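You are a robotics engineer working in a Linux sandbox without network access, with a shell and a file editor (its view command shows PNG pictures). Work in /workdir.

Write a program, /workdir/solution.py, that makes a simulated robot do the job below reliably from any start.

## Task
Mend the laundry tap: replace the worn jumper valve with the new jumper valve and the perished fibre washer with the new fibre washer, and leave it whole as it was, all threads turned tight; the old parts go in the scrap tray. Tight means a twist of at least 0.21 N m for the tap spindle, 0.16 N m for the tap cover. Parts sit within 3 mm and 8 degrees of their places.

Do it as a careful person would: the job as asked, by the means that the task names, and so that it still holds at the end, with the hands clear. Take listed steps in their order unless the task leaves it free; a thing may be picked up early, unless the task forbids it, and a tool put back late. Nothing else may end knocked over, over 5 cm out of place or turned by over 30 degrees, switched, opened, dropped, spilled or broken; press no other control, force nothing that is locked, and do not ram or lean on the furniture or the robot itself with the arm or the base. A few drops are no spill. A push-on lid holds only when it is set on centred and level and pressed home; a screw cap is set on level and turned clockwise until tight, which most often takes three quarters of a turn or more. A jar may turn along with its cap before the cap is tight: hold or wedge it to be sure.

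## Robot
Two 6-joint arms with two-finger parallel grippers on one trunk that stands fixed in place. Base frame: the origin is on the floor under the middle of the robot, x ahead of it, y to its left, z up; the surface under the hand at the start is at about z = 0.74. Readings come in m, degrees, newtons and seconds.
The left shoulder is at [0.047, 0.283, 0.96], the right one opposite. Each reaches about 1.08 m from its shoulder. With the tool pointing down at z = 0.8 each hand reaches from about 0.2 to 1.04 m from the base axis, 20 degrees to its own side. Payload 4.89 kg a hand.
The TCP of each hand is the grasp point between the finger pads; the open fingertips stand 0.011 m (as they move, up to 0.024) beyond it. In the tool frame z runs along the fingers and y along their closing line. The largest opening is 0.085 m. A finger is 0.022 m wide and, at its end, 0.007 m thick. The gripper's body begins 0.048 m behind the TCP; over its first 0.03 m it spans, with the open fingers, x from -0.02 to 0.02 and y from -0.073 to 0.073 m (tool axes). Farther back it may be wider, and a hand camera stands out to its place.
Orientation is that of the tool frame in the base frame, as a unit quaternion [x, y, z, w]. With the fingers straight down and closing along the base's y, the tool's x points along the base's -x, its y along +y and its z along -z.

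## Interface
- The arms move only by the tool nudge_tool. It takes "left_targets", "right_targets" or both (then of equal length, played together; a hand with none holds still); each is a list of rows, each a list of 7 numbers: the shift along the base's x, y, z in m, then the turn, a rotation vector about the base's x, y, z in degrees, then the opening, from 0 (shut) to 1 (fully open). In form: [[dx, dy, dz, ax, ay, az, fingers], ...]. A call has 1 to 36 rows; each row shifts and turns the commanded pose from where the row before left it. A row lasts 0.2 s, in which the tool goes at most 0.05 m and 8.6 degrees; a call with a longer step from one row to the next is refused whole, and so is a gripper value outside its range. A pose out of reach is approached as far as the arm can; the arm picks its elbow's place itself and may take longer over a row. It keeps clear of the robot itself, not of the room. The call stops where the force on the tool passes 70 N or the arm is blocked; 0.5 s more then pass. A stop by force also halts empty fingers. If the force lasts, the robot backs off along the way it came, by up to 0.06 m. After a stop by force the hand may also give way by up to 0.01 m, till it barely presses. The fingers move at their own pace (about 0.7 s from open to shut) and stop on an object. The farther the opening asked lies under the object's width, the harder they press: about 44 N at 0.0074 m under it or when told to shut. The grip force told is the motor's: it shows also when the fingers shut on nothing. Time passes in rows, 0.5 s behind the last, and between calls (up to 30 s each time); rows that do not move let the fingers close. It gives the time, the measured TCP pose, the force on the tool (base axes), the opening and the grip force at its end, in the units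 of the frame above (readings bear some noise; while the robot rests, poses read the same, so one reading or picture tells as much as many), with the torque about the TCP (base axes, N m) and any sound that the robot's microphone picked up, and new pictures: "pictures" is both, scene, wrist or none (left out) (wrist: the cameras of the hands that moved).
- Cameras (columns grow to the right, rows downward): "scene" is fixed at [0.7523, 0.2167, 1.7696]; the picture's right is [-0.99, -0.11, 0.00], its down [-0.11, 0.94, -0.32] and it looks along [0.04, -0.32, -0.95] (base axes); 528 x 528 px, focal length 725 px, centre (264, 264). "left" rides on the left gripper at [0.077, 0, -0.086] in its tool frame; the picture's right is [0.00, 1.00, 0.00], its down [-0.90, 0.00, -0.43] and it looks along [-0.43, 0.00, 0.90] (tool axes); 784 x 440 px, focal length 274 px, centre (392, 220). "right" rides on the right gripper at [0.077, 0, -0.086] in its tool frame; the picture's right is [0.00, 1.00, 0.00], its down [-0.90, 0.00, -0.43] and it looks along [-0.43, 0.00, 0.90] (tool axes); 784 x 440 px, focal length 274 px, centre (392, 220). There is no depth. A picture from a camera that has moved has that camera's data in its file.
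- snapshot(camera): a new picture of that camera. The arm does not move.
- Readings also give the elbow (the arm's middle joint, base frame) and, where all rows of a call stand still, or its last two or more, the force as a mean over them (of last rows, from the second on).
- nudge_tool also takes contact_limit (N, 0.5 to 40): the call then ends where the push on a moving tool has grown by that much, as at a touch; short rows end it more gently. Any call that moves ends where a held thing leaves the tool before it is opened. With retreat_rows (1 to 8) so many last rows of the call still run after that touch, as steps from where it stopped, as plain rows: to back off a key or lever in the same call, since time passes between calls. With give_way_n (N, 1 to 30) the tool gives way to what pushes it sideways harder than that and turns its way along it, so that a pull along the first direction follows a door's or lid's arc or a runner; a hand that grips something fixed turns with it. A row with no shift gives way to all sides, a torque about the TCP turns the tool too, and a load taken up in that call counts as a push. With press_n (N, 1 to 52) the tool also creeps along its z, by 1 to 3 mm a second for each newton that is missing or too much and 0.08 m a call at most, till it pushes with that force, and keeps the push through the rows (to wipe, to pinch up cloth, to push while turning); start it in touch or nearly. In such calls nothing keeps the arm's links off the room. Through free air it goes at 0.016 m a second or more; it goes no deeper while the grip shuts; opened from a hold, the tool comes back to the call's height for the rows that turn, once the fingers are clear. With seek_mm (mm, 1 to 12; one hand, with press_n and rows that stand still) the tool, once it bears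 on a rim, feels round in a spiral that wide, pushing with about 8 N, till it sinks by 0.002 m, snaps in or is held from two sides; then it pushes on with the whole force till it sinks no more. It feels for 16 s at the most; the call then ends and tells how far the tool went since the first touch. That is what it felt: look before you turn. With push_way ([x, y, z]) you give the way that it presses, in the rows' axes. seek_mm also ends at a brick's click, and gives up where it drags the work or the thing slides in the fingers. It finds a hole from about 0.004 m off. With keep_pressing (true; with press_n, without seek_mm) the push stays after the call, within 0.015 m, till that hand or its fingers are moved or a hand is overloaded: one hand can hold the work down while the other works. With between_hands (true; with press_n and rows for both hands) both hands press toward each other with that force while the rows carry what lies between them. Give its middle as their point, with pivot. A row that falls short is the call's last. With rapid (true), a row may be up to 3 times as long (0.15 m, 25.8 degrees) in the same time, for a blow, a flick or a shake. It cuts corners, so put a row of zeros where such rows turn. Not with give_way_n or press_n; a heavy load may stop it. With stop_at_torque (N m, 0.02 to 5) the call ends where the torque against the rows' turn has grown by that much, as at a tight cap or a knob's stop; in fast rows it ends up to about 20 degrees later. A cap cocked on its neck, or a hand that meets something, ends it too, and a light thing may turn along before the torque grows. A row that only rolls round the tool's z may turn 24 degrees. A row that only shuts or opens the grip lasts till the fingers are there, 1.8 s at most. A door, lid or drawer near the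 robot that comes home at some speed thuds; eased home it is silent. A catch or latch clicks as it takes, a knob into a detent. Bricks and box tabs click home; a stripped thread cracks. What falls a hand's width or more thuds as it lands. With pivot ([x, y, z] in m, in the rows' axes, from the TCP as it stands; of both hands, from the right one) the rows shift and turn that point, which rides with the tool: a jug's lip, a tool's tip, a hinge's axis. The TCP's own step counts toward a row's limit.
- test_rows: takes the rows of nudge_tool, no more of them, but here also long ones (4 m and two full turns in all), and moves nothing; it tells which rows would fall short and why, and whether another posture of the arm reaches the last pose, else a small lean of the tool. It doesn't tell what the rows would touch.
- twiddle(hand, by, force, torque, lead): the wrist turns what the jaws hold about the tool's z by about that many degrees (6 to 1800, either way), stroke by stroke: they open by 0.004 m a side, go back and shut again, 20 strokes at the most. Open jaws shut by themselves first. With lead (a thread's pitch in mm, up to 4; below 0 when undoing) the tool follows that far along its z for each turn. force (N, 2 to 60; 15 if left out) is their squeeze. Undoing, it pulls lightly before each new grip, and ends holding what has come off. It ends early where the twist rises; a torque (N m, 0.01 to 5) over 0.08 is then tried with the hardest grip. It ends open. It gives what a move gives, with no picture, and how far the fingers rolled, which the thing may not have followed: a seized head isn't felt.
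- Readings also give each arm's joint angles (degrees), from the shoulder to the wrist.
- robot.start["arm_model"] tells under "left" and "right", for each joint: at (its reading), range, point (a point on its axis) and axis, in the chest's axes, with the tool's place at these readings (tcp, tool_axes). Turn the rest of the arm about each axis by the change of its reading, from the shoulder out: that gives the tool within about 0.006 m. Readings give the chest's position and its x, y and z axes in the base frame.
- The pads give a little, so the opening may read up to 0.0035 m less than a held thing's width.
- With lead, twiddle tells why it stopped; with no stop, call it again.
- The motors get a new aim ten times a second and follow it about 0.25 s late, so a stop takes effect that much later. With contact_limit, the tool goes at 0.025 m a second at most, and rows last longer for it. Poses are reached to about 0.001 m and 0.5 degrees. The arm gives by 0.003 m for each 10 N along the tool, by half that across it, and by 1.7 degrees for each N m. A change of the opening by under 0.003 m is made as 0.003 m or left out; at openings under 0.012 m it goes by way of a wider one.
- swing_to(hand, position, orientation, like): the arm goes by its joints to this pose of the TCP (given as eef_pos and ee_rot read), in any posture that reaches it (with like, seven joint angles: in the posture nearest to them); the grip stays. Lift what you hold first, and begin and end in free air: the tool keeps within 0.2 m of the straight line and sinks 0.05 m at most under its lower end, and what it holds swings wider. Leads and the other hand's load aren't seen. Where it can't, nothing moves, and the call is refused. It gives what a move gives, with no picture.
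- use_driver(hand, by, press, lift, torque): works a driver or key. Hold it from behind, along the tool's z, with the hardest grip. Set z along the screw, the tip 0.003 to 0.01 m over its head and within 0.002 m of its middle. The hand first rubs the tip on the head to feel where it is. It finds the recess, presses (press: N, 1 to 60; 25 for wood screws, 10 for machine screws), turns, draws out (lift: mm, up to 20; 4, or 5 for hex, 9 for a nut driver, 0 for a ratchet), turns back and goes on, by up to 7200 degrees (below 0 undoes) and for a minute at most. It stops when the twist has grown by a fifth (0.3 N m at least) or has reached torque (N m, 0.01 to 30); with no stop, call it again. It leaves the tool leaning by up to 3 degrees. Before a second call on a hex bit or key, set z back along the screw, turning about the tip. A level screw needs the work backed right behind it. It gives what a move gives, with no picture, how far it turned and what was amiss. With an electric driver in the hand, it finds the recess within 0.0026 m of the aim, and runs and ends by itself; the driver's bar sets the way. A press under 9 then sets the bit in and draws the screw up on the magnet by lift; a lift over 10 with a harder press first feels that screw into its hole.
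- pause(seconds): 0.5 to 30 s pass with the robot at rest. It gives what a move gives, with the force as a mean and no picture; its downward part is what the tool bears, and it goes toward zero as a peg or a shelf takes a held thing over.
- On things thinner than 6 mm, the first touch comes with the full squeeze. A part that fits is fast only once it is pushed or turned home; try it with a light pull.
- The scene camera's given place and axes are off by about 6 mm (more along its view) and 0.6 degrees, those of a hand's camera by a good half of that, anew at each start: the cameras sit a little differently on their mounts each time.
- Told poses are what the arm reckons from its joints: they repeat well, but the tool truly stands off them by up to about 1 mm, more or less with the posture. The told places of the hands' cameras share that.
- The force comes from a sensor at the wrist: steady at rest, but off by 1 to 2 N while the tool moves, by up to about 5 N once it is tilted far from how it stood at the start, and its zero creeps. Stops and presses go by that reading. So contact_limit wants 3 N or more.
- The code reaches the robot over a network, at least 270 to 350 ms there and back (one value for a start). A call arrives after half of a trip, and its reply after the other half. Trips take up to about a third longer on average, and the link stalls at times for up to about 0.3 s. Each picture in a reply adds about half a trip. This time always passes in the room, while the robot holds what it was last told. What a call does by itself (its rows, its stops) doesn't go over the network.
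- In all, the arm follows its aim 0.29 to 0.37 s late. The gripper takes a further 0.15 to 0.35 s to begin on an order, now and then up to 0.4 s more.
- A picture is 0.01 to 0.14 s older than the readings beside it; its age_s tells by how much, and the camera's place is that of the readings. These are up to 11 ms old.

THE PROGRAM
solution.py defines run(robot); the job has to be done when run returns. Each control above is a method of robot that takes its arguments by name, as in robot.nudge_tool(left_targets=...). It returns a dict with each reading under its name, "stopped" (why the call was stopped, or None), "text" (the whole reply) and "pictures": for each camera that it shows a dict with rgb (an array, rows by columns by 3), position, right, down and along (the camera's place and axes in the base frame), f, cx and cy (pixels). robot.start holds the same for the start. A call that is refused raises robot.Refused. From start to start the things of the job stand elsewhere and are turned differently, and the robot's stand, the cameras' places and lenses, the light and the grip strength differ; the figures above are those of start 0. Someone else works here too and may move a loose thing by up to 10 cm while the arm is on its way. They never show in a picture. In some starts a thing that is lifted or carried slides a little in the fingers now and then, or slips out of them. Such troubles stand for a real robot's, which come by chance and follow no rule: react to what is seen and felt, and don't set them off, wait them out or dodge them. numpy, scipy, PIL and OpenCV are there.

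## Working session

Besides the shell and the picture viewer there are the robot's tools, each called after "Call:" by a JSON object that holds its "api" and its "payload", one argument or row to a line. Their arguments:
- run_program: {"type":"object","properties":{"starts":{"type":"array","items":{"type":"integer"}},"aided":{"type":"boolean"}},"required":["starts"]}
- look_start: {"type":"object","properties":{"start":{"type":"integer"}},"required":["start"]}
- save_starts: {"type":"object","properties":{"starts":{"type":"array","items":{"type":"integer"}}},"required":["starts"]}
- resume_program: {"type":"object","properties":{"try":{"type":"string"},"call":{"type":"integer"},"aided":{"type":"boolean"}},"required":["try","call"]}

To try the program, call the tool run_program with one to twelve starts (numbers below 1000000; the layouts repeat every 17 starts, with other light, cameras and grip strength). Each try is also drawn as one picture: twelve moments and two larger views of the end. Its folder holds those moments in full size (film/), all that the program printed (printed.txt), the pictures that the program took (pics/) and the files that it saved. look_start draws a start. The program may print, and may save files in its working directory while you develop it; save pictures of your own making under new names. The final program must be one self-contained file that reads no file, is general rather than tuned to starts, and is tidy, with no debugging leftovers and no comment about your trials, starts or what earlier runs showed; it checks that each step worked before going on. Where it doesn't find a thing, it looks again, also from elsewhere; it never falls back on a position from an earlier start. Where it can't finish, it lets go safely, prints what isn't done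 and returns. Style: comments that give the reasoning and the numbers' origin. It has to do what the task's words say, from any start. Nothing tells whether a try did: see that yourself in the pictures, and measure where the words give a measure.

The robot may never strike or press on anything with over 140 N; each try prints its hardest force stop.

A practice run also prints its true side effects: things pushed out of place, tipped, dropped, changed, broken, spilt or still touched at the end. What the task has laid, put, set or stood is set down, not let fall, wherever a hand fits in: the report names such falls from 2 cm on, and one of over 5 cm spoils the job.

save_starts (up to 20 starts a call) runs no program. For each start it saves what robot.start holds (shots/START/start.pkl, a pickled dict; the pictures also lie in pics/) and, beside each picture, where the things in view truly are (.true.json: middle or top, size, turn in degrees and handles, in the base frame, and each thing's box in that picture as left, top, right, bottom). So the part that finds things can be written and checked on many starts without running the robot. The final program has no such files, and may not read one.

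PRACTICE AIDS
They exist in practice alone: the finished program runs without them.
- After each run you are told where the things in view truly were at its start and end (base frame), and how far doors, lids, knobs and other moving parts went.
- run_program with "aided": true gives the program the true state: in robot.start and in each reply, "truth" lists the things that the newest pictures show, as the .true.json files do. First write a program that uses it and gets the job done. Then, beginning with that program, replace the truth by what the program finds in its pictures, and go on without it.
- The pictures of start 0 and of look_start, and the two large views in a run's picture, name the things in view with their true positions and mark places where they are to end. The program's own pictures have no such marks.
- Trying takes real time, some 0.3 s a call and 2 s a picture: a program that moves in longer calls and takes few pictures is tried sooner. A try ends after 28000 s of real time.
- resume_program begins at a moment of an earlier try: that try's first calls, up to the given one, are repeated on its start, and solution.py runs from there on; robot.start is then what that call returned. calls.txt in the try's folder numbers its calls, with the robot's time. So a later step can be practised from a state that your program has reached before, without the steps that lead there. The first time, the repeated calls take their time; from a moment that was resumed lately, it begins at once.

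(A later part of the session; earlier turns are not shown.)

Call:
{"api": "run_program", "payload": {
  "starts": [264,265,266,267,268,269,270,271,272,273,274,275],
  "aided": true
}}

```text
start 264: the program ran to its end; ended at 1256 s after 646 calls; force stops 0; side effects: none; picture: runs/035_start264/film.png
truly, at the start (base frame, m): jumper valve middle [0.688, -0.369, 0.746], turned -163.0 degrees; fibre washer middle [0.555, -0.118, 0.76], turned 180.0 degrees; cross handle middle [0.82, -0.168, 0.875], turned -180.0 degrees; tap spindle middle [0.82, -0.168, 0.858], turned -180.0 degrees; tap cover middle [0.82, -0.168, 0.838], turned 180.0 degrees; tap button middle [0.82, -0.168, 0.891], turned -180.0 degrees; tap scrap top [0.558, -0.248, 0.753], turned 180.0 degrees; tap leaflet middle [0.85, -0.515, 0.873], turned -169.0 degrees; scrap tray middle [0.558, -0.248, 0.76], turned 180.0 degrees; apricot towel middle [0.364, -0.17, 0.759], its own corners [[0.454, -0.084, 0.747], [0.271, -0.088, 0.747], [0.283, -0.265, 0.792], [0.456, -0.272, 0.747]], 30% lying open
truly, at the end (base frame, m): jumper valve middle [0.82, -0.168, 0.833], turned -55.0 degrees; fibre washer middle [0.82, -0.167, 0.831], turned 179.0 degrees; cross handle middle [0.821, -0.168, 0.875], turned -180.0 degrees; tap spindle middle [0.82, -0.168, 0.858], turned -125.0 degrees; tap cover middle [0.82, -0.168, 0.838], turned -121.0 degrees; tap button middle [0.82, -0.168, 0.891], turned -47.0 degrees; worn jumper valve middle [0.559, -0.218, 0.771], turned 179.0 degrees; perished fibre washer middle [0.558, -0.261, 0.754], turned 135.0 degrees; tap scrap top [0.558, -0.248, 0.753], turned 180.0 degrees; scrap tray middle [0.558, -0.248, 0.76], turned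 180.0 degrees; apricot towel middle [0.364, -0.17, 0.759], its own corners [[0.454, -0.084, 0.747], [0.271, -0.088, 0.747], [0.283, -0.265, 0.792], [0.456, -0.272, 0.747]], 30% lying open; towel basket middle [0.365, -0.178, 0.757], turned -180.0 degrees; tap body middle [0.839, -0.168, 0.79], turned 180.0 degrees; tap board middle [0.82, -0.193, 0.753], turned 180.0 degrees; tap leaflet middle [0.85, -0.515, 0.873], turned -169.0 degrees
Setback: forced drop of tap button
Setback: forced drop of fibre washer
The tap is mended.

start 265: the program ran to its end; ended at 80 s after 56 calls; force stops 0; side effects: none; picture: runs/035_start265/film.png
truly, at the start (base frame, m): jumper valve middle [0.685, -0.264, 0.767], turned 49.0 degrees; fibre washer middle [0.555, -0.118, 0.76], turned -180.0 degrees; cross handle middle [0.82, -0.168, 0.875], turned -180.0 degrees; tap cover middle [0.82, -0.168, 0.838], turned 180.0 degrees; tap button middle [0.82, -0.168, 0.891], turned -180.0 degrees; tap scrap top [0.558, -0.248, 0.753], turned 180.0 degrees; tap leaflet middle [0.703, -0.526, 0.873], turned -178.0 degrees; scrap tray middle [0.558, -0.248, 0.76], turned 180.0 degrees
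truly, at the end (base frame, m): jumper valve middle [0.685, -0.264, 0.767], turned 49.0 degrees; fibre washer middle [0.555, -0.118, 0.76], turned -180.0 degrees; cross handle middle [0.82, -0.168, 0.875], turned -180.0 degrees; tap cover middle [0.82, -0.168, 0.838], turned 180.0 degrees; tap button middle [0.82, -0.168, 0.891], turned -180.0 degrees; tap scrap top [0.558, -0.248, 0.753], turned 180.0 degrees; scrap tray middle [0.558, -0.248, 0.76], turned 180.0 degrees; tap body middle [0.839, -0.168, 0.79], turned 180.0 degrees; tap board middle [0.82, -0.193, 0.753], turned 180.0 degrees; tap leaflet middle [0.703, -0.526, 0.873], turned -178.0 degrees; apricot towel middle [0.364, -0.17, 0.759], its own corners [[0.454, -0.084, 0.747], [0.271, -0.088, 0.747], [0.283, -0.265, 0.792], [0.456, -0.272, 0.747]], 30% lying open; towel basket middle [0.365, -0.178, 0.757], turned -180.0 degrees
Stopped, as the tap wasn't found. Not done: stand the jumper valve ready; take off the tap button; take off the cross handle; take off the tap cover;

start 266: the program ran to its end; ended at 1459 s after 761 calls; force stops 0; side effects: tap washer worn was dropped, not set down; picture: runs/035_start266/film.png
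truly, at the start (base frame, m): jumper valve middle [0.566, -0.011, 0.767], turned -72.0 degrees; fibre washer middle [0.555, -0.068, 0.76], turned -180.0 degrees; cross handle middle [0.82, -0.118, 0.875], turned -180.0 degrees; tap cover middle [0.82, -0.118, 0.838], turned 180.0 degrees; tap button middle [0.82, -0.118, 0.891], turned -180.0 degrees; tap scrap top [0.558, -0.198, 0.753], turned 180.0 degrees; tap leaflet middle [0.714, -0.429, 0.873], turned 172.0 degrees; scrap tray middle [0.558, -0.198, 0.76], turned 180.0 degrees; tap body middle [0.839, -0.118, 0.79], turned 180.0 degrees; tap board middle [0.82, -0.143, 0.753], turned 180.0 degrees
truly, at the end (base frame, m): jumper valve middle [0.819, -0.118, 0.833], turned -72.0 degrees; fibre washer middle [0.82, -0.118, 0.831], turned -167.0 degrees; cross handle middle [0.82, -0.119, 0.875], turned -180.0 degrees; tap cover middle [0.82, -0.118, 0.838], turned 20.0 degrees; tap button middle [0.82, -0.118, 0.891], turned -158.0 degrees; worn jumper valve middle [0.554, -0.168, 0.771], turned 180.0 degrees; perished fibre washer middle [0.555, -0.21, 0.754], turned 138.0 degrees; tap scrap top [0.554, -0.198, 0.753], turned -178.0 degrees; scrap tray middle [0.554, -0.198, 0.76], turned -178.0 degrees; apricot towel middle [0.364, -0.12, 0.759], its own corners [[0.454, -0.034, 0.747], [0.271, -0.038, 0.747], [0.283, -0.215, 0.792], [0.456, -0.222, 0.747]], 30% lying open; towel basket middle [0.365, -0.128, 0.757], turned -180.0 degrees; tap leaflet middle [0.714, -0.429, 0.873], turned 172.0 degrees; tap body middle [0.839, -0.118, 0.79], turned -180.0 degrees; tap board middle [0.82, -0.143, 0.753], turned 180.0 degrees
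Setback: forced drop of tap cover
Setback: forced drop of perished fibre washer
Setback: the fingers didn't close on the perished fibre washer
Setback: the tap spindle has slid in the fingers
The tap is mended.

start 267: the program ran to its end; ended at 798 s after 284 calls; force stops 0; side effects: none; picture: runs/035_start267/film.png
truly, at the start (base frame, m): jumper valve middle [0.758, -0.198, 0.767], turned -165.0 degrees; fibre washer middle [0.555, -0.068, 0.76], turned -180.0 degrees; cross handle middle [0.82, -0.118, 0.875], turned -180.0 degrees; tap cover middle [0.82, -0.118, 0.838], turned 180.0 degrees; tap button middle [0.82, -0.118, 0.891], turned -180.0 degrees; tap scrap top [0.572, -0.183, 0.753], turned -169.0 degrees; scrap tray middle [0.572, -0.183, 0.76], turned -169.0 degrees; tap leaflet middle [0.719, -0.455, 0.873], turned 171.0 degrees
truly, at the end (base frame, m): jumper valve middle [0.771, -0.211, 0.767], turned 122.0 degrees; fibre washer middle [0.555, -0.068, 0.76], turned -180.0 degrees; cross handle middle [0.684, -0.163, 0.759], turned -180.0 degrees; tap spindle middle [0.769, -0.192, 0.763], turned 95.0 degrees; tap cover middle [0.809, -0.239, 0.772], turned 91.0 degrees; tap button middle [0.715, -0.224, 0.755], turned -180.0 degrees; worn jumper valve middle [0.82, -0.118, 0.833], turned -180.0 degrees; perished fibre washer middle [0.82, -0.118, 0.831], turned -180.0 degrees; tap scrap top [0.572, -0.183, 0.753], turned -169.0 degrees; tap body middle [0.839, -0.118, 0.79], turned -180.0 degrees; tap board middle [0.82, -0.143, 0.753], turned -180.0 degrees; scrap tray middle [0.572, -0.183, 0.76], turned -169.0 degrees; tap leaflet middle [0.719, -0.455, 0.873], turned 171.0 degrees
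way was found to take the tap spindle and set it down
Setback: no way was found to take the tap spindle and set it down
Setback: no way was found to take the tap spindle and set it down
Setback: no way was found to take the tap spindle and set it down
Setback: no way was found to take the tap spindle and set it down
Setback: no way was found to take the tap spindle and set it down
Setback: no way was found to take the tap spindle and set it down
Stopped, as the tap spindle couldn't be brought to its place. Not done: take off the tap spindle; put the worn jumper valve in the tray; put the peris

start 268: the program ran to its end; ended at 1365 s after 694 calls; force stops 0; side effects: tap valve worn was dropped, not set down; picture: runs/035_start268/film.png
truly, at the start (base frame, m): jumper valve middle [0.664, -0.269, 0.767], turned 139.0 degrees; fibre washer middle [0.555, -0.068, 0.76], turned -180.0 degrees; cross handle middle [0.82, -0.118, 0.875], turned -180.0 degrees; tap cover middle [0.82, -0.118, 0.838], turned 180.0 degrees; tap button middle [0.82, -0.118, 0.891], turned -180.0 degrees; tap scrap top [0.658, -0.107, 0.753], turned -89.0 degrees; tap leaflet middle [0.696, -0.467, 0.873], turned -178.0 degrees
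truly, at the end (base frame, m): jumper valve middle [0.82, -0.119, 0.833], turned 139.0 degrees; fibre washer middle [0.821, -0.118, 0.831], turned 178.0 degrees; cross handle middle [0.821, -0.118, 0.875], turned 180.0 degrees; tap cover middle [0.82, -0.118, 0.838], turned -121.0 degrees; tap button middle [0.82, -0.118, 0.891], turned -179.0 degrees; worn jumper valve middle [0.689, -0.106, 0.759], turned 46.0 degrees; perished fibre washer middle [0.647, -0.106, 0.754], turned -136.0 degrees; tap scrap top [0.658, -0.107, 0.753], turned -89.0 degrees; scrap tray middle [0.658, -0.107, 0.76], turned -89.0 degrees; tap body middle [0.839, -0.118, 0.79], turned 180.0 degrees; tap board middle [0.82, -0.143, 0.753], turned 180.0 degrees; apricot towel middle [0.364, -0.12, 0.759], its own corners [[0.454, -0.034, 0.747], [0.271, -0.038, 0.747], [0.283, -0.215, 0.792], [0.456, -0.222, 0.747]], 30% lying open; towel basket middle [0.365, -0.128, 0.757], turned -180.0 degrees; tap leaflet middle [0.696, -0.467, 0.873], turned -178.0 degrees
Setback: forced drop of tap spindle
Setback: forced drop of worn jumper valve
The tap is mended.

start 269: the program ran to its end; ended at 1425 s after 734 calls; force stops 0; side effects: none; picture: runs/035_start269/film.png
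truly, at the start (base frame, m): jumper valve middle [0.621, -0.112, 0.767], turned -74.0 degrees; fibre washer middle [0.555, -0.068, 0.76], turned -180.0 degrees; cross handle middle [0.82, -0.118, 0.875], turned -180.0 degrees; tap spindle middle [0.82, -0.118, 0.858], turned -180.0 degrees; tap cover middle [0.82, -0.118, 0.838], turned 180.0 degrees; tap button middle [0.82, -0.118, 0.891], turned -180.0 degrees; tap scrap top [0.642, -0.252, 0.753], turned 81.0 degrees; tap leaflet middle [0.756, -0.473, 0.873], turned -175.0 degrees; scrap tray middle [0.642, -0.252, 0.76], turned 81.0 degrees
truly, at the end (base frame, m): jumper valve middle [0.82, -0.118, 0.833], turned -59.0 degrees; fibre washer middle [0.819, -0.118, 0.831], turned 179.0 degrees; cross handle middle [0.82, -0.118, 0.875], turned -180.0 degrees; tap cover middle [0.82, -0.118, 0.838], turned -124.0 degrees; tap button middle [0.82, -0.118, 0.891], turned -179.0 degrees; worn jumper valve middle [0.613, -0.248, 0.771], turned 180.0 degrees; perished fibre washer middle [0.666, -0.256, 0.754], turned 11.0 degrees; tap scrap top [0.642, -0.252, 0.753], turned 81.0 degrees; scrap tray middle [0.642, -0.252, 0.76], turned 81.0 degrees; tap leaflet middle [0.756, -0.473, 0.873], turned -175.0 degrees; tap body middle [0.839, -0.118, 0.79], turned -180.0 degrees; tap board middle [0.82, -0.143, 0.753], turned 180.0 degrees; apricot towel middle [0.364, -0.12, 0.759], its own corners [[0.454, -0.034, 0.747], [0.271, -0.038, 0.747], [0.283, -0.215, 0.792], [0.456, -0.222, 0.747]], 30% lying open; towel basket middle [0.365, -0.128, 0.757], turned -180.0 degrees
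Setback: forced drop of perished fibre washer
Setback: stopped in row 6 (right hand): the held thing left the tool; the commanded pose is now the measured one
Setback: forced drop of tap spindle
The tap is mended.

start 270: the program ran to its end; ended at 1353 s after 639 calls; force stops 0; side effects: none; picture: runs/035_start270/film.png
truly, at the start (base frame, m): jumper valve middle [0.481, -0.162, 0.757], turned 99.0 degrees; fibre washer middle [0.555, -0.118, 0.76], turned -180.0 degrees; cross handle middle [0.82, -0.168, 0.875], turned -180.0 degrees; tap cover middle [0.82, -0.168, 0.838], turned 180.0 degrees; tap button middle [0.82, -0.168, 0.891], turned -180.0 degrees; tap scrap top [0.592, -0.3, 0.753], turned 89.0 degrees; scrap tray middle [0.592, -0.3, 0.76], turned 89.0 degrees; tap leaflet middle [0.785, -0.515, 0.873], turned -180.0 degrees
truly, at the end (base frame, m): jumper valve middle [0.82, -0.168, 0.833], turned 48.0 degrees; fibre washer middle [0.821, -0.167, 0.831], turned -173.0 degrees; cross handle middle [0.82, -0.168, 0.875], turned -180.0 degrees; tap spindle middle [0.82, -0.168, 0.858], turned -124.0 degrees; tap cover middle [0.82, -0.168, 0.838], turned -121.0 degrees; tap button middle [0.82, -0.168, 0.891], turned 180.0 degrees; worn jumper valve middle [0.623, -0.3, 0.771], turned -180.0 degrees; perished fibre washer middle [0.58, -0.299, 0.754], turned 135.0 degrees; tap scrap top [0.592, -0.3, 0.753], turned 89.0 degrees; scrap tray middle [0.592, -0.3, 0.76], turned 89.0 degrees; tap leaflet middle [0.785, -0.515, 0.873], turned -180.0 degrees; tap body middle [0.839, -0.168, 0.79], turned -180.0 degrees; tap board middle [0.82, -0.193, 0.753], turned 180.0 degrees; apricot towel middle [0.364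, -0.17, 0.759], its own corners [[0.454, -0.084, 0.747], [0.27, -0.088, 0.747], [0.283, -0.265, 0.792], [0.456, -0.272, 0.747]], 30% lying open; towel basket middle [0.365, -0.178, 0.757], turned -180.0 degrees
Setback: forced drop of cross handle
Setback: stopped in row 6 (right hand): the held thing left the tool; the commanded pose is now the measured one
Setback: forced drop of jumper valve
The tap is mended.

start 271: the program ran to its end; ended at 1464 s after 747 calls; force stops 0; side effects: none; picture: runs/035_start271/film.png
truly, at the start (base frame, m): jumper valve middle [0.646, -0.131, 0.767], turned -80.0 degrees; fibre washer middle [0.555, -0.068, 0.76], turned -180.0 degrees; cross handle middle [0.82, -0.118, 0.875], turned -180.0 degrees; tap cover middle [0.82, -0.118, 0.838], turned 180.0 degrees; tap button middle [0.82, -0.118, 0.891], turned -180.0 degrees; tap scrap top [0.564, -0.242, 0.753], turned -153.0 degrees; scrap tray middle [0.564, -0.242, 0.76], turned -153.0 degrees
truly, at the end (base frame, m): jumper valve middle [0.82, -0.118, 0.833], turned -71.0 degrees; fibre washer middle [0.82, -0.118, 0.831], turned 150.0 degrees; cross handle middle [0.821, -0.119, 0.875], turned -180.0 degrees; tap spindle middle [0.82, -0.118, 0.858], turned -125.0 degrees; tap cover middle [0.82, -0.118, 0.838], turned -128.0 degrees; tap button middle [0.82, -0.118, 0.891], turned 180.0 degrees; worn jumper valve middle [0.55, -0.215, 0.771], turned 180.0 degrees; perished fibre washer middle [0.57, -0.253, 0.754], turned 165.0 degrees; tap scrap top [0.564, -0.242, 0.753], turned -153.0 degrees; scrap tray middle [0.564, -0.242, 0.76], turned -153.0 degrees; apricot towel middle [0.364, -0.12, 0.759], its own corners [[0.454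, -0.034, 0.747], [0.271, -0.038, 0.747], [0.283, -0.215, 0.792], [0.456, -0.222, 0.747]], 30% lying open; towel basket middle [0.365, -0.128, 0.757], turned -180.0 degrees; tap body middle [0.839, -0.118, 0.79], turned 180.0 degrees; tap board middle [0.82, -0.143, 0.753], turned 180.0 degrees; tap leaflet middle [0.913, -0.4, 0.873], turned -180.0 degrees
Setback: forced drop of jumper valve
Setback: the jumper valve doesn't go into its place
Setback: the jumper valve doesn't go into its place
Setback: forced drop of fibre washer
Setback: the fingers didn't close on the fibre washer
The tap is mended.

start 272: the program ran to its end; ended at 1025 s after 456 calls; force stops 0; side effects: none; picture: runs/035_start272/film.png
truly, at the start (base frame, m): jumper valve middle [0.699, -0.196, 0.767], turned -31.0 degrees; fibre washer middle [0.555, -0.018, 0.76], turned -180.0 degrees; cross handle middle [0.82, -0.068, 0.875], turned -180.0 degrees; tap cover middle [0.82, -0.068, 0.838], turned 180.0 degrees; tap button middle [0.82, -0.068, 0.891], turned -180.0 degrees; tap scrap top [0.593, -0.2, 0.753], turned 76.0 degrees; scrap tray middle [0.593, -0.2, 0.76], turned 76.0 degrees; tap leaflet middle [0.903, -0.37, 0.873], turned 174.0 degrees
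truly, at the end (base frame, m): jumper valve middle [0.82, -0.068, 0.833], turned -31.0 degrees; fibre washer middle [0.819, -0.068, 0.831], turned 179.0 degrees; cross handle middle [0.656, -0.097, 0.759], turned 172.0 degrees; tap spindle middle [0.626, -0.1, 0.774], turned 106.0 degrees; tap cover middle [0.689, -0.026, 0.772], turned 90.0 degrees; tap button middle [0.704, -0.14, 0.755], turned -180.0 degrees; worn jumper valve middle [0.563, -0.193, 0.771], turned -179.0 degrees; perished fibre washer middle [0.604, -0.203, 0.754], turned -150.0 degrees; tap scrap top [0.593, -0.2, 0.753], turned 76.0 degrees; scrap tray middle [0.593, -0.2, 0.76], turned 76.0 degrees; tap body middle [0.839, -0.068, 0.79], turned -180.0 degrees; tap board middle [0.82, -0.093, 0.753], turned -180.0 degrees; apricot towel middle [0.364, -0.07, 0.759], its own corners [[0.454, 0.016, 0.747], [0.271, 0.012, 0.747], [0.283, -0.165, 0.792], [0.456, -0.172, 0.747]], 30% lying open; towel basket middle [0.365, -0.078, 0.757], turned -180.0 degrees; tap leaflet middle [0.903, -0.37, 0.873], turned 174.0 degrees
Setback: forced drop of tap spindle
Setback: stopped in row 5 (right hand): the held thing left the tool; the commanded pose is now the measured one
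Stopped, as the tap spindle wasn't found. Not done: fit the tap spindle; fit the tap cover; fit the cross handle; fit the tap button; check that the w

start 273: the program ran to its end; ended at 1376 s after 686 calls; force stops 0; side effects: none; picture: runs/035_start273/film.png
truly, at the start (base frame, m): jumper valve middle [0.605, -0.036, 0.767], turned -142.0 degrees; fibre washer middle [0.555, -0.068, 0.76], turned -180.0 degrees; cross handle middle [0.82, -0.118, 0.875], turned -180.0 degrees; tap cover middle [0.82, -0.118, 0.838], turned 180.0 degrees; tap button middle [0.82, -0.118, 0.891], turned -180.0 degrees; tap scrap top [0.563, -0.214, 0.753], turned 98.0 degrees; scrap tray middle [0.563, -0.214, 0.76], turned 98.0 degrees; tap leaflet middle [0.794, -0.461, 0.873], turned 179.0 degrees; apricot towel middle [0.364, -0.12, 0.759], its own corners [[0.454, -0.034, 0.747], [0.271, -0.038, 0.747], [0.283, -0.215, 0.792], [0.456, -0.222, 0.747]], 30% lying open; towel basket middle [0.365, -0.128, 0.757], turned -180.0 degrees
truly, at the end (base frame, m): jumper valve middle [0.82, -0.117, 0.833], turned -155.0 degrees; fibre washer middle [0.82, -0.118, 0.831], turned 173.0 degrees; cross handle middle [0.82, -0.118, 0.875], turned -179.0 degrees; tap spindle middle [0.82, -0.118, 0.858], turned -125.0 degrees; tap cover middle [0.82, -0.118, 0.838], turned 179.0 degrees; tap button middle [0.82, -0.118, 0.891], turned -175.0 degrees; worn jumper valve middle [0.592, -0.209, 0.771], turned -176.0 degrees; perished fibre washer middle [0.551, -0.216, 0.754], turned 151.0 degrees; tap scrap top [0.563, -0.214, 0.753], turned 98.0 degrees; scrap tray middle [0.563, -0.214, 0.76], turned 98.0 degrees; apricot towel middle [0.364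, -0.12, 0.759], its own corners [[0.454, -0.034, 0.747], [0.271, -0.038, 0.747], [0.283, -0.215, 0.792], [0.456, -0.222, 0.747]], 30% lying open; towel basket middle [0.365, -0.128, 0.757], turned -180.0 degrees; tap body middle [0.839, -0.118, 0.79], turned -180.0 degrees; tap leaflet middle [0.794, -0.461, 0.873], turned 179.0 degrees; tap board middle [0.82, -0.143, 0.753], turned 180.0 degrees
Setback: forced drop of worn jumper valve
Setback: forced drop of tap cover
The tap is mended.

start 274: the program ran to its end; ended at 1335 s after 668 calls; force stops 0; side effects: none; picture: runs/035_start274/film.png
truly, at the start (base frame, m): jumper valve middle [0.76, -0.265, 0.767], turned -115.0 degrees; fibre washer middle [0.555, -0.118, 0.76], turned -180.0 degrees; cross handle middle [0.82, -0.168, 0.875], turned -180.0 degrees; tap spindle middle [0.82, -0.168, 0.858], turned -180.0 degrees; tap cover middle [0.82, -0.168, 0.838], turned 180.0 degrees; tap button middle [0.82, -0.168, 0.891], turned -180.0 degrees; tap scrap top [0.559, -0.225, 0.753], turned 163.0 degrees; tap leaflet middle [0.748, -0.527, 0.873], turned 163.0 degrees; scrap tray middle [0.559, -0.225, 0.76], turned 163.0 degrees; apricot towel middle [0.364, -0.17, 0.759], its own corners [[0.454, -0.084, 0.747], [0.271, -0.088, 0.747], [0.283, -0.265, 0.792], [0.456, -0.272, 0.747]], 30% lying open; towel basket middle [0.365, -0.178, 0.757], turned -180.0 degrees
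truly, at the end (base frame, m): jumper valve middle [0.82, -0.168, 0.833], turned -114.0 degrees; fibre washer middle [0.821, -0.168, 0.831], turned 150.0 degrees; cross handle middle [0.821, -0.168, 0.875], turned -180.0 degrees; tap spindle middle [0.82, -0.168, 0.858], turned -125.0 degrees; tap cover middle [0.82, -0.168, 0.838], turned 23.0 degrees; tap button middle [0.82, -0.168, 0.891], turned -123.0 degrees; worn jumper valve middle [0.568, -0.196, 0.771], turned 180.0 degrees; perished fibre washer middle [0.556, -0.236, 0.754], turned -150.0 degrees; tap scrap top [0.559, -0.225, 0.753], turned 163.0 degrees; scrap tray middle [0.559, -0.225, 0.76], turned 163.0 degrees; apricot towel middle [0.364, -0.17, 0.759], its own corners [[0.454, -0.084, 0.747], [0.271, -0.088, 0.747], [0.283, -0.265, 0.792], [0.456, -0.272, 0.747]], 30% lying open; towel basket middle [0.365, -0.178, 0.757], turned -180.0 degrees; tap body middle [0.839, -0.168, 0.79], turned 180.0 degrees; tap board middle [0.82, -0.193, 0.753], turned 180.0 degrees; tap leaflet middle [0.748, -0.527, 0.873], turned 163.0 degrees
Setback: forced drop of tap cover
Setback: forced drop of cross handle
The tap is mended.

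start 275: the program ran to its end; ended at 1488 s after 734 calls; force stops 0; side effects: none; picture: runs/035_start275/film.png
truly, at the start (base frame, m): jumper valve middle [0.65, -0.15, 0.767], turned -98.0 degrees; fibre washer middle [0.555, -0.068, 0.76], turned -180.0 degrees; cross handle middle [0.82, -0.118, 0.875], turned -180.0 degrees; tap cover middle [0.82, -0.118, 0.838], turned 180.0 degrees; tap button middle [0.82, -0.118, 0.891], turned -180.0 degrees; tap scrap top [0.558, -0.198, 0.753], turned 180.0 degrees; tap leaflet middle [0.728, -0.429, 0.873], turned 177.0 degrees; scrap tray middle [0.558, -0.198, 0.76], turned 180.0 degrees; apricot towel middle [0.364, -0.12, 0.759], its own corners [[0.454, -0.034, 0.747], [0.271, -0.038, 0.747], [0.283, -0.215, 0.792], [0.456, -0.222, 0.747]], 30% lying open; towel basket middle [0.365, -0.128, 0.757], turned -180.0 degrees
truly, at the end (base frame, m): jumper valve middle [0.82, -0.118, 0.833], turned -102.0 degrees; fibre washer middle [0.82, -0.118, 0.831], turned 178.0 degrees; cross handle middle [0.821, -0.118, 0.875], turned -180.0 degrees; tap cover middle [0.82, -0.118, 0.838], turned -138.0 degrees; tap button middle [0.82, -0.118, 0.891], turned -79.0 degrees; worn jumper valve middle [0.558, -0.168, 0.771], turned 180.0 degrees; perished fibre washer middle [0.558, -0.21, 0.754], turned 150.0 degrees; tap scrap top [0.558, -0.198, 0.753], turned 180.0 degrees; scrap tray middle [0.558, -0.198, 0.76], turned 180.0 degrees; apricot towel middle [0.364, -0.12, 0.759], its own corners [[0.454, -0.034, 0.747], [0.271, -0.038, 0.747], [0.283, -0.215, 0.792], [0.456, -0.222, 0.747]], 30% lying open; towel basket middle [0.365, -0.128, 0.757], turned -180.0 degrees; tap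 leaflet middle [0.728, -0.429, 0.873], turned 177.0 degrees; tap body middle [0.839, -0.118, 0.79], turned 180.0 degrees; tap board middle [0.82, -0.143, 0.753], turned 180.0 degrees
Setback: forced drop of tap cover
Setback: the fingers met something on the way to the tap button
Setback: forced drop of tap button
The tap is mended.
```

```bash
cd /workdir && ls && ls dev src && wc -l src/* && cat runs/035_start265/log.txt | tail -30
```

```text
build.sh
dev
pics
runs
shots
solution.py
src
start0
dev:
base.py
cal.pkl
cam.py
ds.py
e1.py
e10.py
e11.py
e12.py
e13.py
e14.py
e2.py
e3.py
e4.py
e5.py
e6.py
e7.py
e8.py
e9.py
extra.py
hook.py
layouts.pkl
mont.py
p1.py
p2.py
poses.pkl
shapes0.py
sub.py
t_big.py
t_gr.py
t_plan.py
t_small.py
tomo.py
v2.py
v3.py
vt.py

src:
0_head.py
a_geometry.py
b_things.py
c2_search.py
c_vision.py
d_robot.py
e_bench.py
f_plan.py
g_job.py
    1 src/0_head.py
  178 src/a_geometry.py
   76 src/b_things.py
  252 src/c2_search.py
  205 src/c_vision.py
  132 src/d_robot.py
  322 src/e_bench.py
  241 src/f_plan.py
  371 src/g_job.py
 1778 total
   0.0 spot_tap ('[0.8351 -0.1710 0.7490]', -0.1) cpu 0.6
  25.3 spot_tap None cpu 0.8
  46.2 spot_tap None cpu 0.8
  68.6 spot_tap None cpu 0.8
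Stopped, as the tap wasn't found. Not done: stand the jumper valve ready; take off the tap button; take off the cross handle; take off the tap cover; take off the tap spindle; put the worn jumper valve in the tray; put the perished fibre washer in the tray; fit the jumper valve; fit the fibre washer; fit the tap spindle; fit the tap cover; fit the cross handle; fit the tap button; check that the worn jumper valve is in the tray; check that the perished fibre washer is in the tray
  68.6 recover [-199.7 -60.9 213.0] yaw 55 F [-0.1 -0.7 -0.7] Tz 0.01 w 85.2
  73.6    feel False [-199.7 -60.7 242.1] yaw 55 F [-0.2 -0.4 -0.5] Tz -0.02 w 85.2
  79.4 cpu total 5
```

```bash
cd /workdir && cat src/e_bench.py
```

```text
# ---------------------------------------------------------------- looking at the bench

BODY_BLOCKS = np.array([[(x, y, z) for z in heights for x, y in ((x0, -half), (x1, -half), (x1, half), (x0, half))]
                        for x0, x1, half, heights in ((-20, 20, 30, (-48, -78)),        # palm
                                                      (-55, 98, 38, (-76, -115)),       # camera and its bracket
                                                      (-42, 42, 42, (-115, -145)))]) * MM
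LINK_RADIUS = 65 * MM


def hand_points(opening):
    """Points all over fingers, palm and camera, in tool axes."""
    sections = np.concatenate([finger_blocks(opening), BODY_BLOCKS]).reshape(-1, 2, 4, 3)
    rings = np.linspace(sections, np.roll(sections, 1, 2), 3, endpoint=False)
    return np.linspace(rings[:, :, 0], rings[:, :, 1], 6).reshape(-1, 3)


class Bench:
    """What is known of the things on the bench, and the looks that keep it true."""

    def __init__(self, robot, hand):
        self.robot, self.hand, self.arm = robot, hand, Arm(robot.start, hand.side)
        told = Picture(robot.start["pictures"][hand.side]).told
        self.mount = Pose(p=told.inverse()(hand.pose.p) * -1)
        self.board_colour = BOARD_COLOUR
        self.z = 0.74 - TABLE     # the board's top: from the told height of the table, until it is felt
        self.tap = self.tray = self.leaflet = self.ground = None
        self.places = {}                # part: where it was last seen or put
        self.unsure = set()             # parts that may since have come to rest any way up
        self.surveys = 0

    @property
    def high(self):
        """A height for the TCP at which the hand and what it holds pass over the whole tap."""
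        return self.z + TAP_TOP + 55 * MM

    def seat(self, part):
        return self.tap.shifted(part.seat * UP)

    def on_tap(self, pose):
        return apart(pose.p, self.tap.p) < 30 * MM and pose.p[2] > self.z + 50 * MM

    def bodies(self, but=None):
        things = [(TAP_SHAPE, self.tap), (TRAY_SHAPE, self.tray), (LEAFLET_SHAPE, self.leaflet),
                  *((part.shape, pose) for part, pose in self.places.items() if part is not but)]
        return [(shape, pose) for shape, pose in things if pose is not None]

    def obstacles(self, but=None):
        return self.bodies(but) + ([(self.ground, Pose())] if self.ground else [])

    def arm_gap(self, tool):
        """How far the arm's links stay from everything with the tool at that pose; below zero if it is out of reach."""
        links = self.arm.links(tool) if abs(yaw_and_lean(tool.R)[0]) < YAW_LIMIT + 3 else None
        return -1 if links is None else min(gap(links, self.obstacles()), links[:, 2].min() - self.z) - LINK_RADIUS

    def travel(self, goal):
        """Up, across and down, so that nothing is in the way."""
        here, z = self.hand.pose, max(self.high, goal.p[2])
        self.hand.move(Pose(here.R, at_height(here.p, max(z, here.p[2]))), Pose(goal.R, at_height(goal.p, z)), goal)

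    def picture(self):
        data = self.robot.snapshot(camera=self.hand.side)["pictures"][self.hand.side]
        return Picture(data, self.mount, self.hand.pose, self.hand["opening"], self.board_colour)

    def pictures_from(self, views):
        """A picture from each view, or from as near to it as the arm reaches."""
        pictures = []
        for view in views:
            nearer = unit(at_height(self.arm.points[0] - view.p, 0))
            view = next((v for v in (view.shifted(nearer * k * 0.02) for k in range(15))
                         if self.arm.links(v) is not None), None)
            if view and pictures:
                self.hand.move(view)
            elif view:
                self.travel(view)
            if view:
                pictures.append(self.picture())
        return pictures

    def look_at(self, point):
        """Three slanting pictures from all round a point, from as low as the hand can turn freely."""
        self.hand.width = WIDEST
        for z in (*np.arange(max(point[2] + 0.06, self.z + 0.11), self.high, 0.03), self.high):
            views = [Pose(R, at_height(point, z) + 0.02 * R[:, 0]) for R in map(attitude, np.arange(-120, 121, 30))]
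            swept = np.concatenate([view(hand_points(WIDEST)) for view in views])
            if gap(swept, self.obstacles()) > 35 * MM and self.arm_gap(views[4]) > 25 * MM:
                break
        return self.pictures_from(views[::4] if self.hand.yaw < 0 else views[::-4])

    def spot_tap(self, pictures, middle, reach):
        """The tap by its green plate, or None. The spout tells its two ends apart."""
        inside = np.concatenate([rectangle(135, 95, 22), rectangle(110, 75, 22)])
        pose, contrast = place_by_colour(pictures, "green", inside, rectangle(180, 140, 9), at_height(middle, self.z),
                                         reach, np.arange(-90, 90, 10))
        if contrast < 0.35:
            return None
        poses = [refine(pictures, TAP_SHAPE, Pose(turn(half * UP) @ pose.R, pose.p), shift=(6, 6, 0), rotation=(0, 0, 6),
                        blurs=(4, 3, 3, 2, 2, 1.4, 1)) for half in (0, 180)]
        return max(poses, key=lambda pose: match(pictures, TAP_SHAPE, pose).score)

    def move_tap(self, pose):
        """Notes a new place of the tap; the parts on it have gone along."""
        for part, place in self.places.items():
            if self.on_tap(place):
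                self.places[part] = pose @ self.tap.inverse() @ place
        self.tap = pose

    def survey(self):
        """Pictures of the whole board, each time from other places; they renew tray, leaflet and ground."""
        self.hand.width = WIDEST
        side = (0, 1, -1)[self.surveys % 3]
        self.surveys += 1
        stops = [(-32, -2, 0), (-22, -9, 0), (-14, 4, 0), (-4, -9, 0), (-3, 5, 0), (2, -3, 0), (-2, -3, 100), (-20, -3, 100)]
        return self.pictures_from([Pose(attitude(yaw + 45 * side), at_height(self.tap.p + [x / 100, y / 100 + 0.03 * side, 0],
                                                                              self.high + 0.01)) for x, y, yaw in stops])

    def take_stock(self, pictures):
        """Finds tray, leaflet and bare board in the pictures of a survey."""
        middle = self.tap.p - [0.1, 0.05, 0]
        tray, contrast = place_by_colour(pictures, "yellow", np.concatenate([rectangle(84, 114, 20), rectangle(50, 70, 5)]),
                                         rectangle(104, 134, 14), middle, (0.32, 0.24), np.arange(-90, 90, 10))
        self.tray = refine(pictures, TRAY_SHAPE, tray, shift=(4, 4, 0), rotation=(0, 0, 4)) if contrast > 0.6 else None
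        sheet = LEAFLET_SHAPE.lathes[0].place
        inside = sheet(np.array([(x, 2, z) for x in range(-200, 201, 100) for z in (6, 12, 60, 140)]) * MM)
        outside = np.concatenate([np.array([(x, y, 0) for x in range(-200, 201, 100) for y in (8, 18)]) * MM,
                                  sheet(np.array([(x, 2, z) for x in (-222, 222) for z in (10, 40, 80, 140)]) * MM)])
        leaflet, contrast = place_by_colour(pictures, "paper", inside, outside, self.tap.p + [0, -0.25, TABLE],
                                            (0.25, 0.2), np.arange(-32, 33, 4))
        self.leaflet = leaflet if contrast > 0.45 else self.leaflet
        self.ground = Ground(pictures, self.tap, self.bodies())

    def look_round(self):
        """A new survey, after something wasn't where it had been."""
        pictures = self.survey()
        if match(pictures, TAP_SHAPE, self.tap, self.bodies()[1:]).edges < 0.3:
            self.move_tap(self.spot_tap(pictures, self.tap.p, (0.15, 0.15)) or self.tap)
        self.take_stock(pictures)
        return pictures

    def measure_tap(self):
        """Measures the tap's place and the hand camera's mount in pictures from all round; False if it isn't there."""
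        stops = [(0, 0, 40, 0), (-50, 30, 50, -75), (0, 0, 40, -150), (-20, -50, 100, -150), (-50, 0, 100, 0),
                 (-50, -40, 40, 75), (0, 30, 60, 150)]      # mm from the button, and yaw
        top = self.tap.p + TAP_TOP * UP
        close = self.pictures_from([Pose(attitude(yaw), top + np.array(shift) * MM) for *shift, yaw in stops])
        mount, tap, fit = calibrated(close, self.mount, self.tap)
        if fit.edges < 0.3:
            return False
        # Pictures can't tell a lower tap from a higher camera, but a touch can.
        self.tap = tap
        self.z = self.feel_button() - TAP_TOP
        self.mount, self.tap, _ = calibrated(close, mount, Pose(tap.R, at_height(tap.p, self.z)))
        ring = self.tap(np.concatenate([rectangle(190, 150, 0), rectangle(220, 170, 0)]))
        self.board_colour = np.median(np.concatenate([p.read(p.tone(), p.project(ring))[p.shows(ring)] for p in close]), 0)
        return True

    def first_look(self):
        """Finds the tap, roughly in the scene picture and then with the hand's camera, and takes stock."""
        hand, ahead = self.hand, np.array([0.7, -0.1, self.z])
        scene = Picture(self.robot.snapshot(camera="scene")["pictures"]["scene"])
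        self.tap = self.spot_tap([scene], ahead, (0.35, 0.4)) or Pose(p=ahead)
        # The hand starts over the leaflet's top, and comes down only once it is above the board.
        above = max(hand.pose.p[2], self.z + 0.32)
        hand.move(Pose(attitude(0), at_height(hand.pose.p, above)),
                  Pose(attitude(0), at_height(self.tap.p - 0.32 * X, above)))
        for _ in range(3):
            survey = self.survey()
            tap = self.spot_tap(survey, self.tap.p, (0.2, 0.2))
            self.tap = tap or self.tap
            if tap and self.measure_tap():
                break
        else:
            raise Stuck("the tap wasn't found")
        for picture in survey:
            picture.recolour(self.board_colour)
            picture.remount(self.mount)
        self.places = {part: self.seat(part) for part in (BUTTON, HANDLE, COVER, SPINDLE, OLD_VALVE, OLD_WASHER)}
        self.take_stock(survey)
        for part in (NEW_WASHER, NEW_VALVE):
            self.places.update((part, pose) for pose in itertools.islice(self.candidates(part, survey), 1))
            self.unsure.add(part)

    def feel_button(self):
        """The height of the button's top, by a touch with the shut fingertips."""
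        self.hand.width = 0
        self.travel(Pose(attitude(0), self.tap.p + (TAP_TOP + tip_reach(0) + 15 * MM) * UP))
        if not self.hand.feel(-25 * MM * UP):
            raise Setback("no button was felt on the tap")
        return self.hand.pose.p[2] - tip_reach(0) + 0.3 * MM        # the pads give that much at a touch

    def floor_at(self, point):
        """The height of what lies under that point: the tray's floor, the tap's plate or the board."""
        for shape, under, top in ((TRAY_SHAPE, self.tray, TRAY_FLOOR), (TAP_SHAPE, self.tap, PLATE)):
            if under and gap(at_height(point, under.p[2] + top / 2)[None], [(shape, under)]) < 0:
                return under.p[2] + top
        return self.z

    def floor_under(self, part, pose):
        """The same for a part, which may also lie lower: on the table."""
        return min(self.floor_at(pose(part.shape.middle)), pose(part.shape.points)[:, 2].min())

    def rests(self, part, pose):
        """The heights of the surfaces on which the part may rest there."""
        if self.on_tap(pose):
            return self.z + part.seat + np.array([0, PITCH * THREAD_TURNS * bool(part.tight)])
        floor = self.floor_at(pose(part.shape.middle))
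        return floor + np.array([TABLE, 0, PEG] if floor == self.z else [0])

    def settled(self, pictures, part, pose):
        """The pose made to stand or lie flat on what is under it, unless it is seen to lean on something."""
        shape, others = part.shape, self.bodies(part)
        if pose.tilt > 90 and not part.lying:
            pose = pose @ Pose(turn(180 * X), 2 * shape.middle[2] * UP)
        tilt = min((0, part.lying or 0, 180), key=lambda tilt: abs(tilt - pose.tilt))
        if abs(tilt - pose.tilt) > 25:
            return pose
        if tilt == part.lying:
            yaw = pose.bearing
        else:
            yaw = Pose(swing(pose.axis, turn(tilt * Y) @ UP) @ pose.R).yaw if part.repeat else 0
        R, rotation = turn(yaw * UP) @ turn(tilt * Y), (0, 0, 6 if part.repeat or tilt == part.lying else 0)
        flat = refine(pictures, shape, Pose(R, pose(shape.middle) - R @ shape.middle), others, rotation=rotation)
        drop = min(flat(shape.points)[:, 2].min() - self.rests(part, flat), key=abs)
        if abs(drop) < (2 if self.on_tap(flat) else 5) * MM:
            flat = refine(pictures, shape, flat.shifted(-drop * UP), others, (2, 2, 0), rotation, blurs=(1.4, 1, 0.7))
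        # On a small part a tilt of 10 degrees is only a pixel or two, so it takes a reason to believe in one.
        points = off_floor(pose(shape.points), self.floor_under(part, pose))
        may_lean = part in self.unsure and gap(points, self.obstacles(part)) < 3 * MM
        free, held = (match(pictures, shape, p, others, part.colour).score for p in (pose, flat))
        return pose if may_lean and held < free - 0.2 * abs(free) else flat

    def seen_in(self, pictures, part, pose, least=0.33):
        """True if the pictures show the part at that pose, and it has something to rest on there.

        Of a right pose's outline 0.35 to 0.9 lies on edges, of a wrong one's under 0.3.
        """
        points = pose(part.shape.points)
        rests = points[:, 2].min() < self.z + PEG + 5 * MM or gap(points, self.obstacles(part)) < 5 * MM
        fit = match(pictures, part.shape, pose, self.bodies(part), part.colour)
        return rests and fit.outline > 120 and fit.edges > least and fit.colour > part.tint

    def candidates(self, part, pictures):
        """The poses, likeliest first, at which a survey's pictures may show the part."""
        others = self.bodies(part)
        points = grid(self.tap.p + [-0.12, -0.03, 0.075], (0.36, 0.25, 0.085), 4 * MM)
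        in_the_open = points[..., 2] < self.z + 45 * MM
        in_the_open[in_the_open] = self.ground.distance(points[in_the_open]) > 0
        on_the_tap = np.linalg.norm(points[..., :2] - np.float32(self.tap.p[:2]), axis=-1) < 0.08
        on_the_tap[on_the_tap] = np.min([s.distance(p.inverse()(points[on_the_tap])) for s, p in others], 0) > 3 * MM
        in_the_tray = np.array([(x, y, 14) for x in (-18, 18) for y in (-36, -12, 12, 36)]) * MM
        # Tray, leaflet and tap have the parts' colours too, so each is searched by itself.
        groups = [colour_spots([p.without(others) for p in pictures], part, points, in_the_open)[:4],
                  colour_spots(pictures, part, points, on_the_tap)[:3],
                  self.tray(in_the_tray) if self.tray else []]
        for spots in groups:
            found = []
            for spot in spots:
                # The three pictures that have the spot nearest do.
                views = sorted((p for p in pictures if p.shows(spot)), key=lambda p: np.linalg.norm(p.camera.p - spot))[:3]
                pose = recognise(views, part, spot, others, self.z + TABLE) if len(views) > 1 else None
                if pose and self.seen_in(views, part, pose, 0.28):
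                    found.append((match(views, part.shape, pose, others).edges, pose))
            yield from (pose for _, pose in sorted(found, key=lambda entry: -entry[0])[:2])

    def follow_tap(self, pictures):
        """Checks the tap's place in close pictures of it; False if it has gone from there."""
        others = self.bodies()[1:]
        tap = refine(pictures, TAP_SHAPE, self.tap, others, (3, 3, 0), (0, 0, 3))
        if match(pictures, TAP_SHAPE, tap, others).edges < 0.3:
            return False
        # The first measure, from seven pictures, is the better one unless the tap has really moved.
        if apart(tap.p, self.tap.p) > 1.2 * MM or abs(wrapped(tap.yaw - self.tap.yaw)) > 2:
            self.move_tap(tap)
        return True

    def look_closely(self, part, expected):
        """Looks for the part where it should be; notes its pose and gives True if it is there or close by."""
        near = expected(part.shape.middle)
        self.places[part] = expected
        pictures = self.look_at(near)
        if self.on_tap(expected) and not self.follow_tap(pictures):
            return False
        others = self.bodies(part)
        pose = refine(pictures, part.shape, self.places[part], others)
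        if not self.seen_in(pictures, part, pose):
            self.unsure.add(part)
        if part in self.unsure:
            pose = recognise(pictures, part, near, others, self.z + TABLE, pose)
            if not self.seen_in(pictures, part, pose):
                return False
        self.places[part] = self.settled(pictures, part, pose)
        self.unsure.discard(part)
        return True

    def find(self, part):
        """The part's pose from a close look: where it should be, or else wherever a survey shows it."""
        if part in self.places and self.look_closely(part, self.places[part]):
            return self.places[part]
        for _ in range(3):
            tap = self.tap
            pictures = self.look_round()
            last = self.places.pop(part, None)
            went_along = [last] if last and self.on_tap(last) and tap is not self.tap else []
            for pose in itertools.chain(went_along, self.candidates(part, pictures)):
                self.unsure.add(part)
                if self.look_closely(part, pose):
                    return self.places[part]
        raise Stuck(f"the {part.name} wasn't found")

    def find_tray(self):
        for _ in range(4):
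            if self.tray:
                pictures = self.look_at(self.tray.p)
                others = [body for body in self.bodies() if body[0] is not TRAY_SHAPE]
                poses = [refine(pictures, TRAY_SHAPE, Pose(self.tray.R, at_height(self.tray.p, z)), others, (4, 4, 0), (0, 0, 4))
                         for z in (self.z, self.z + TABLE)]
                self.tray = max(poses, key=lambda pose: match(pictures, TRAY_SHAPE, pose, others).score)
                if match(pictures, TRAY_SHAPE, self.tray, others).edges > 0.35:
                    return self.tray
            self.look_round()
        raise Stuck("the scrap tray wasn't found")
```

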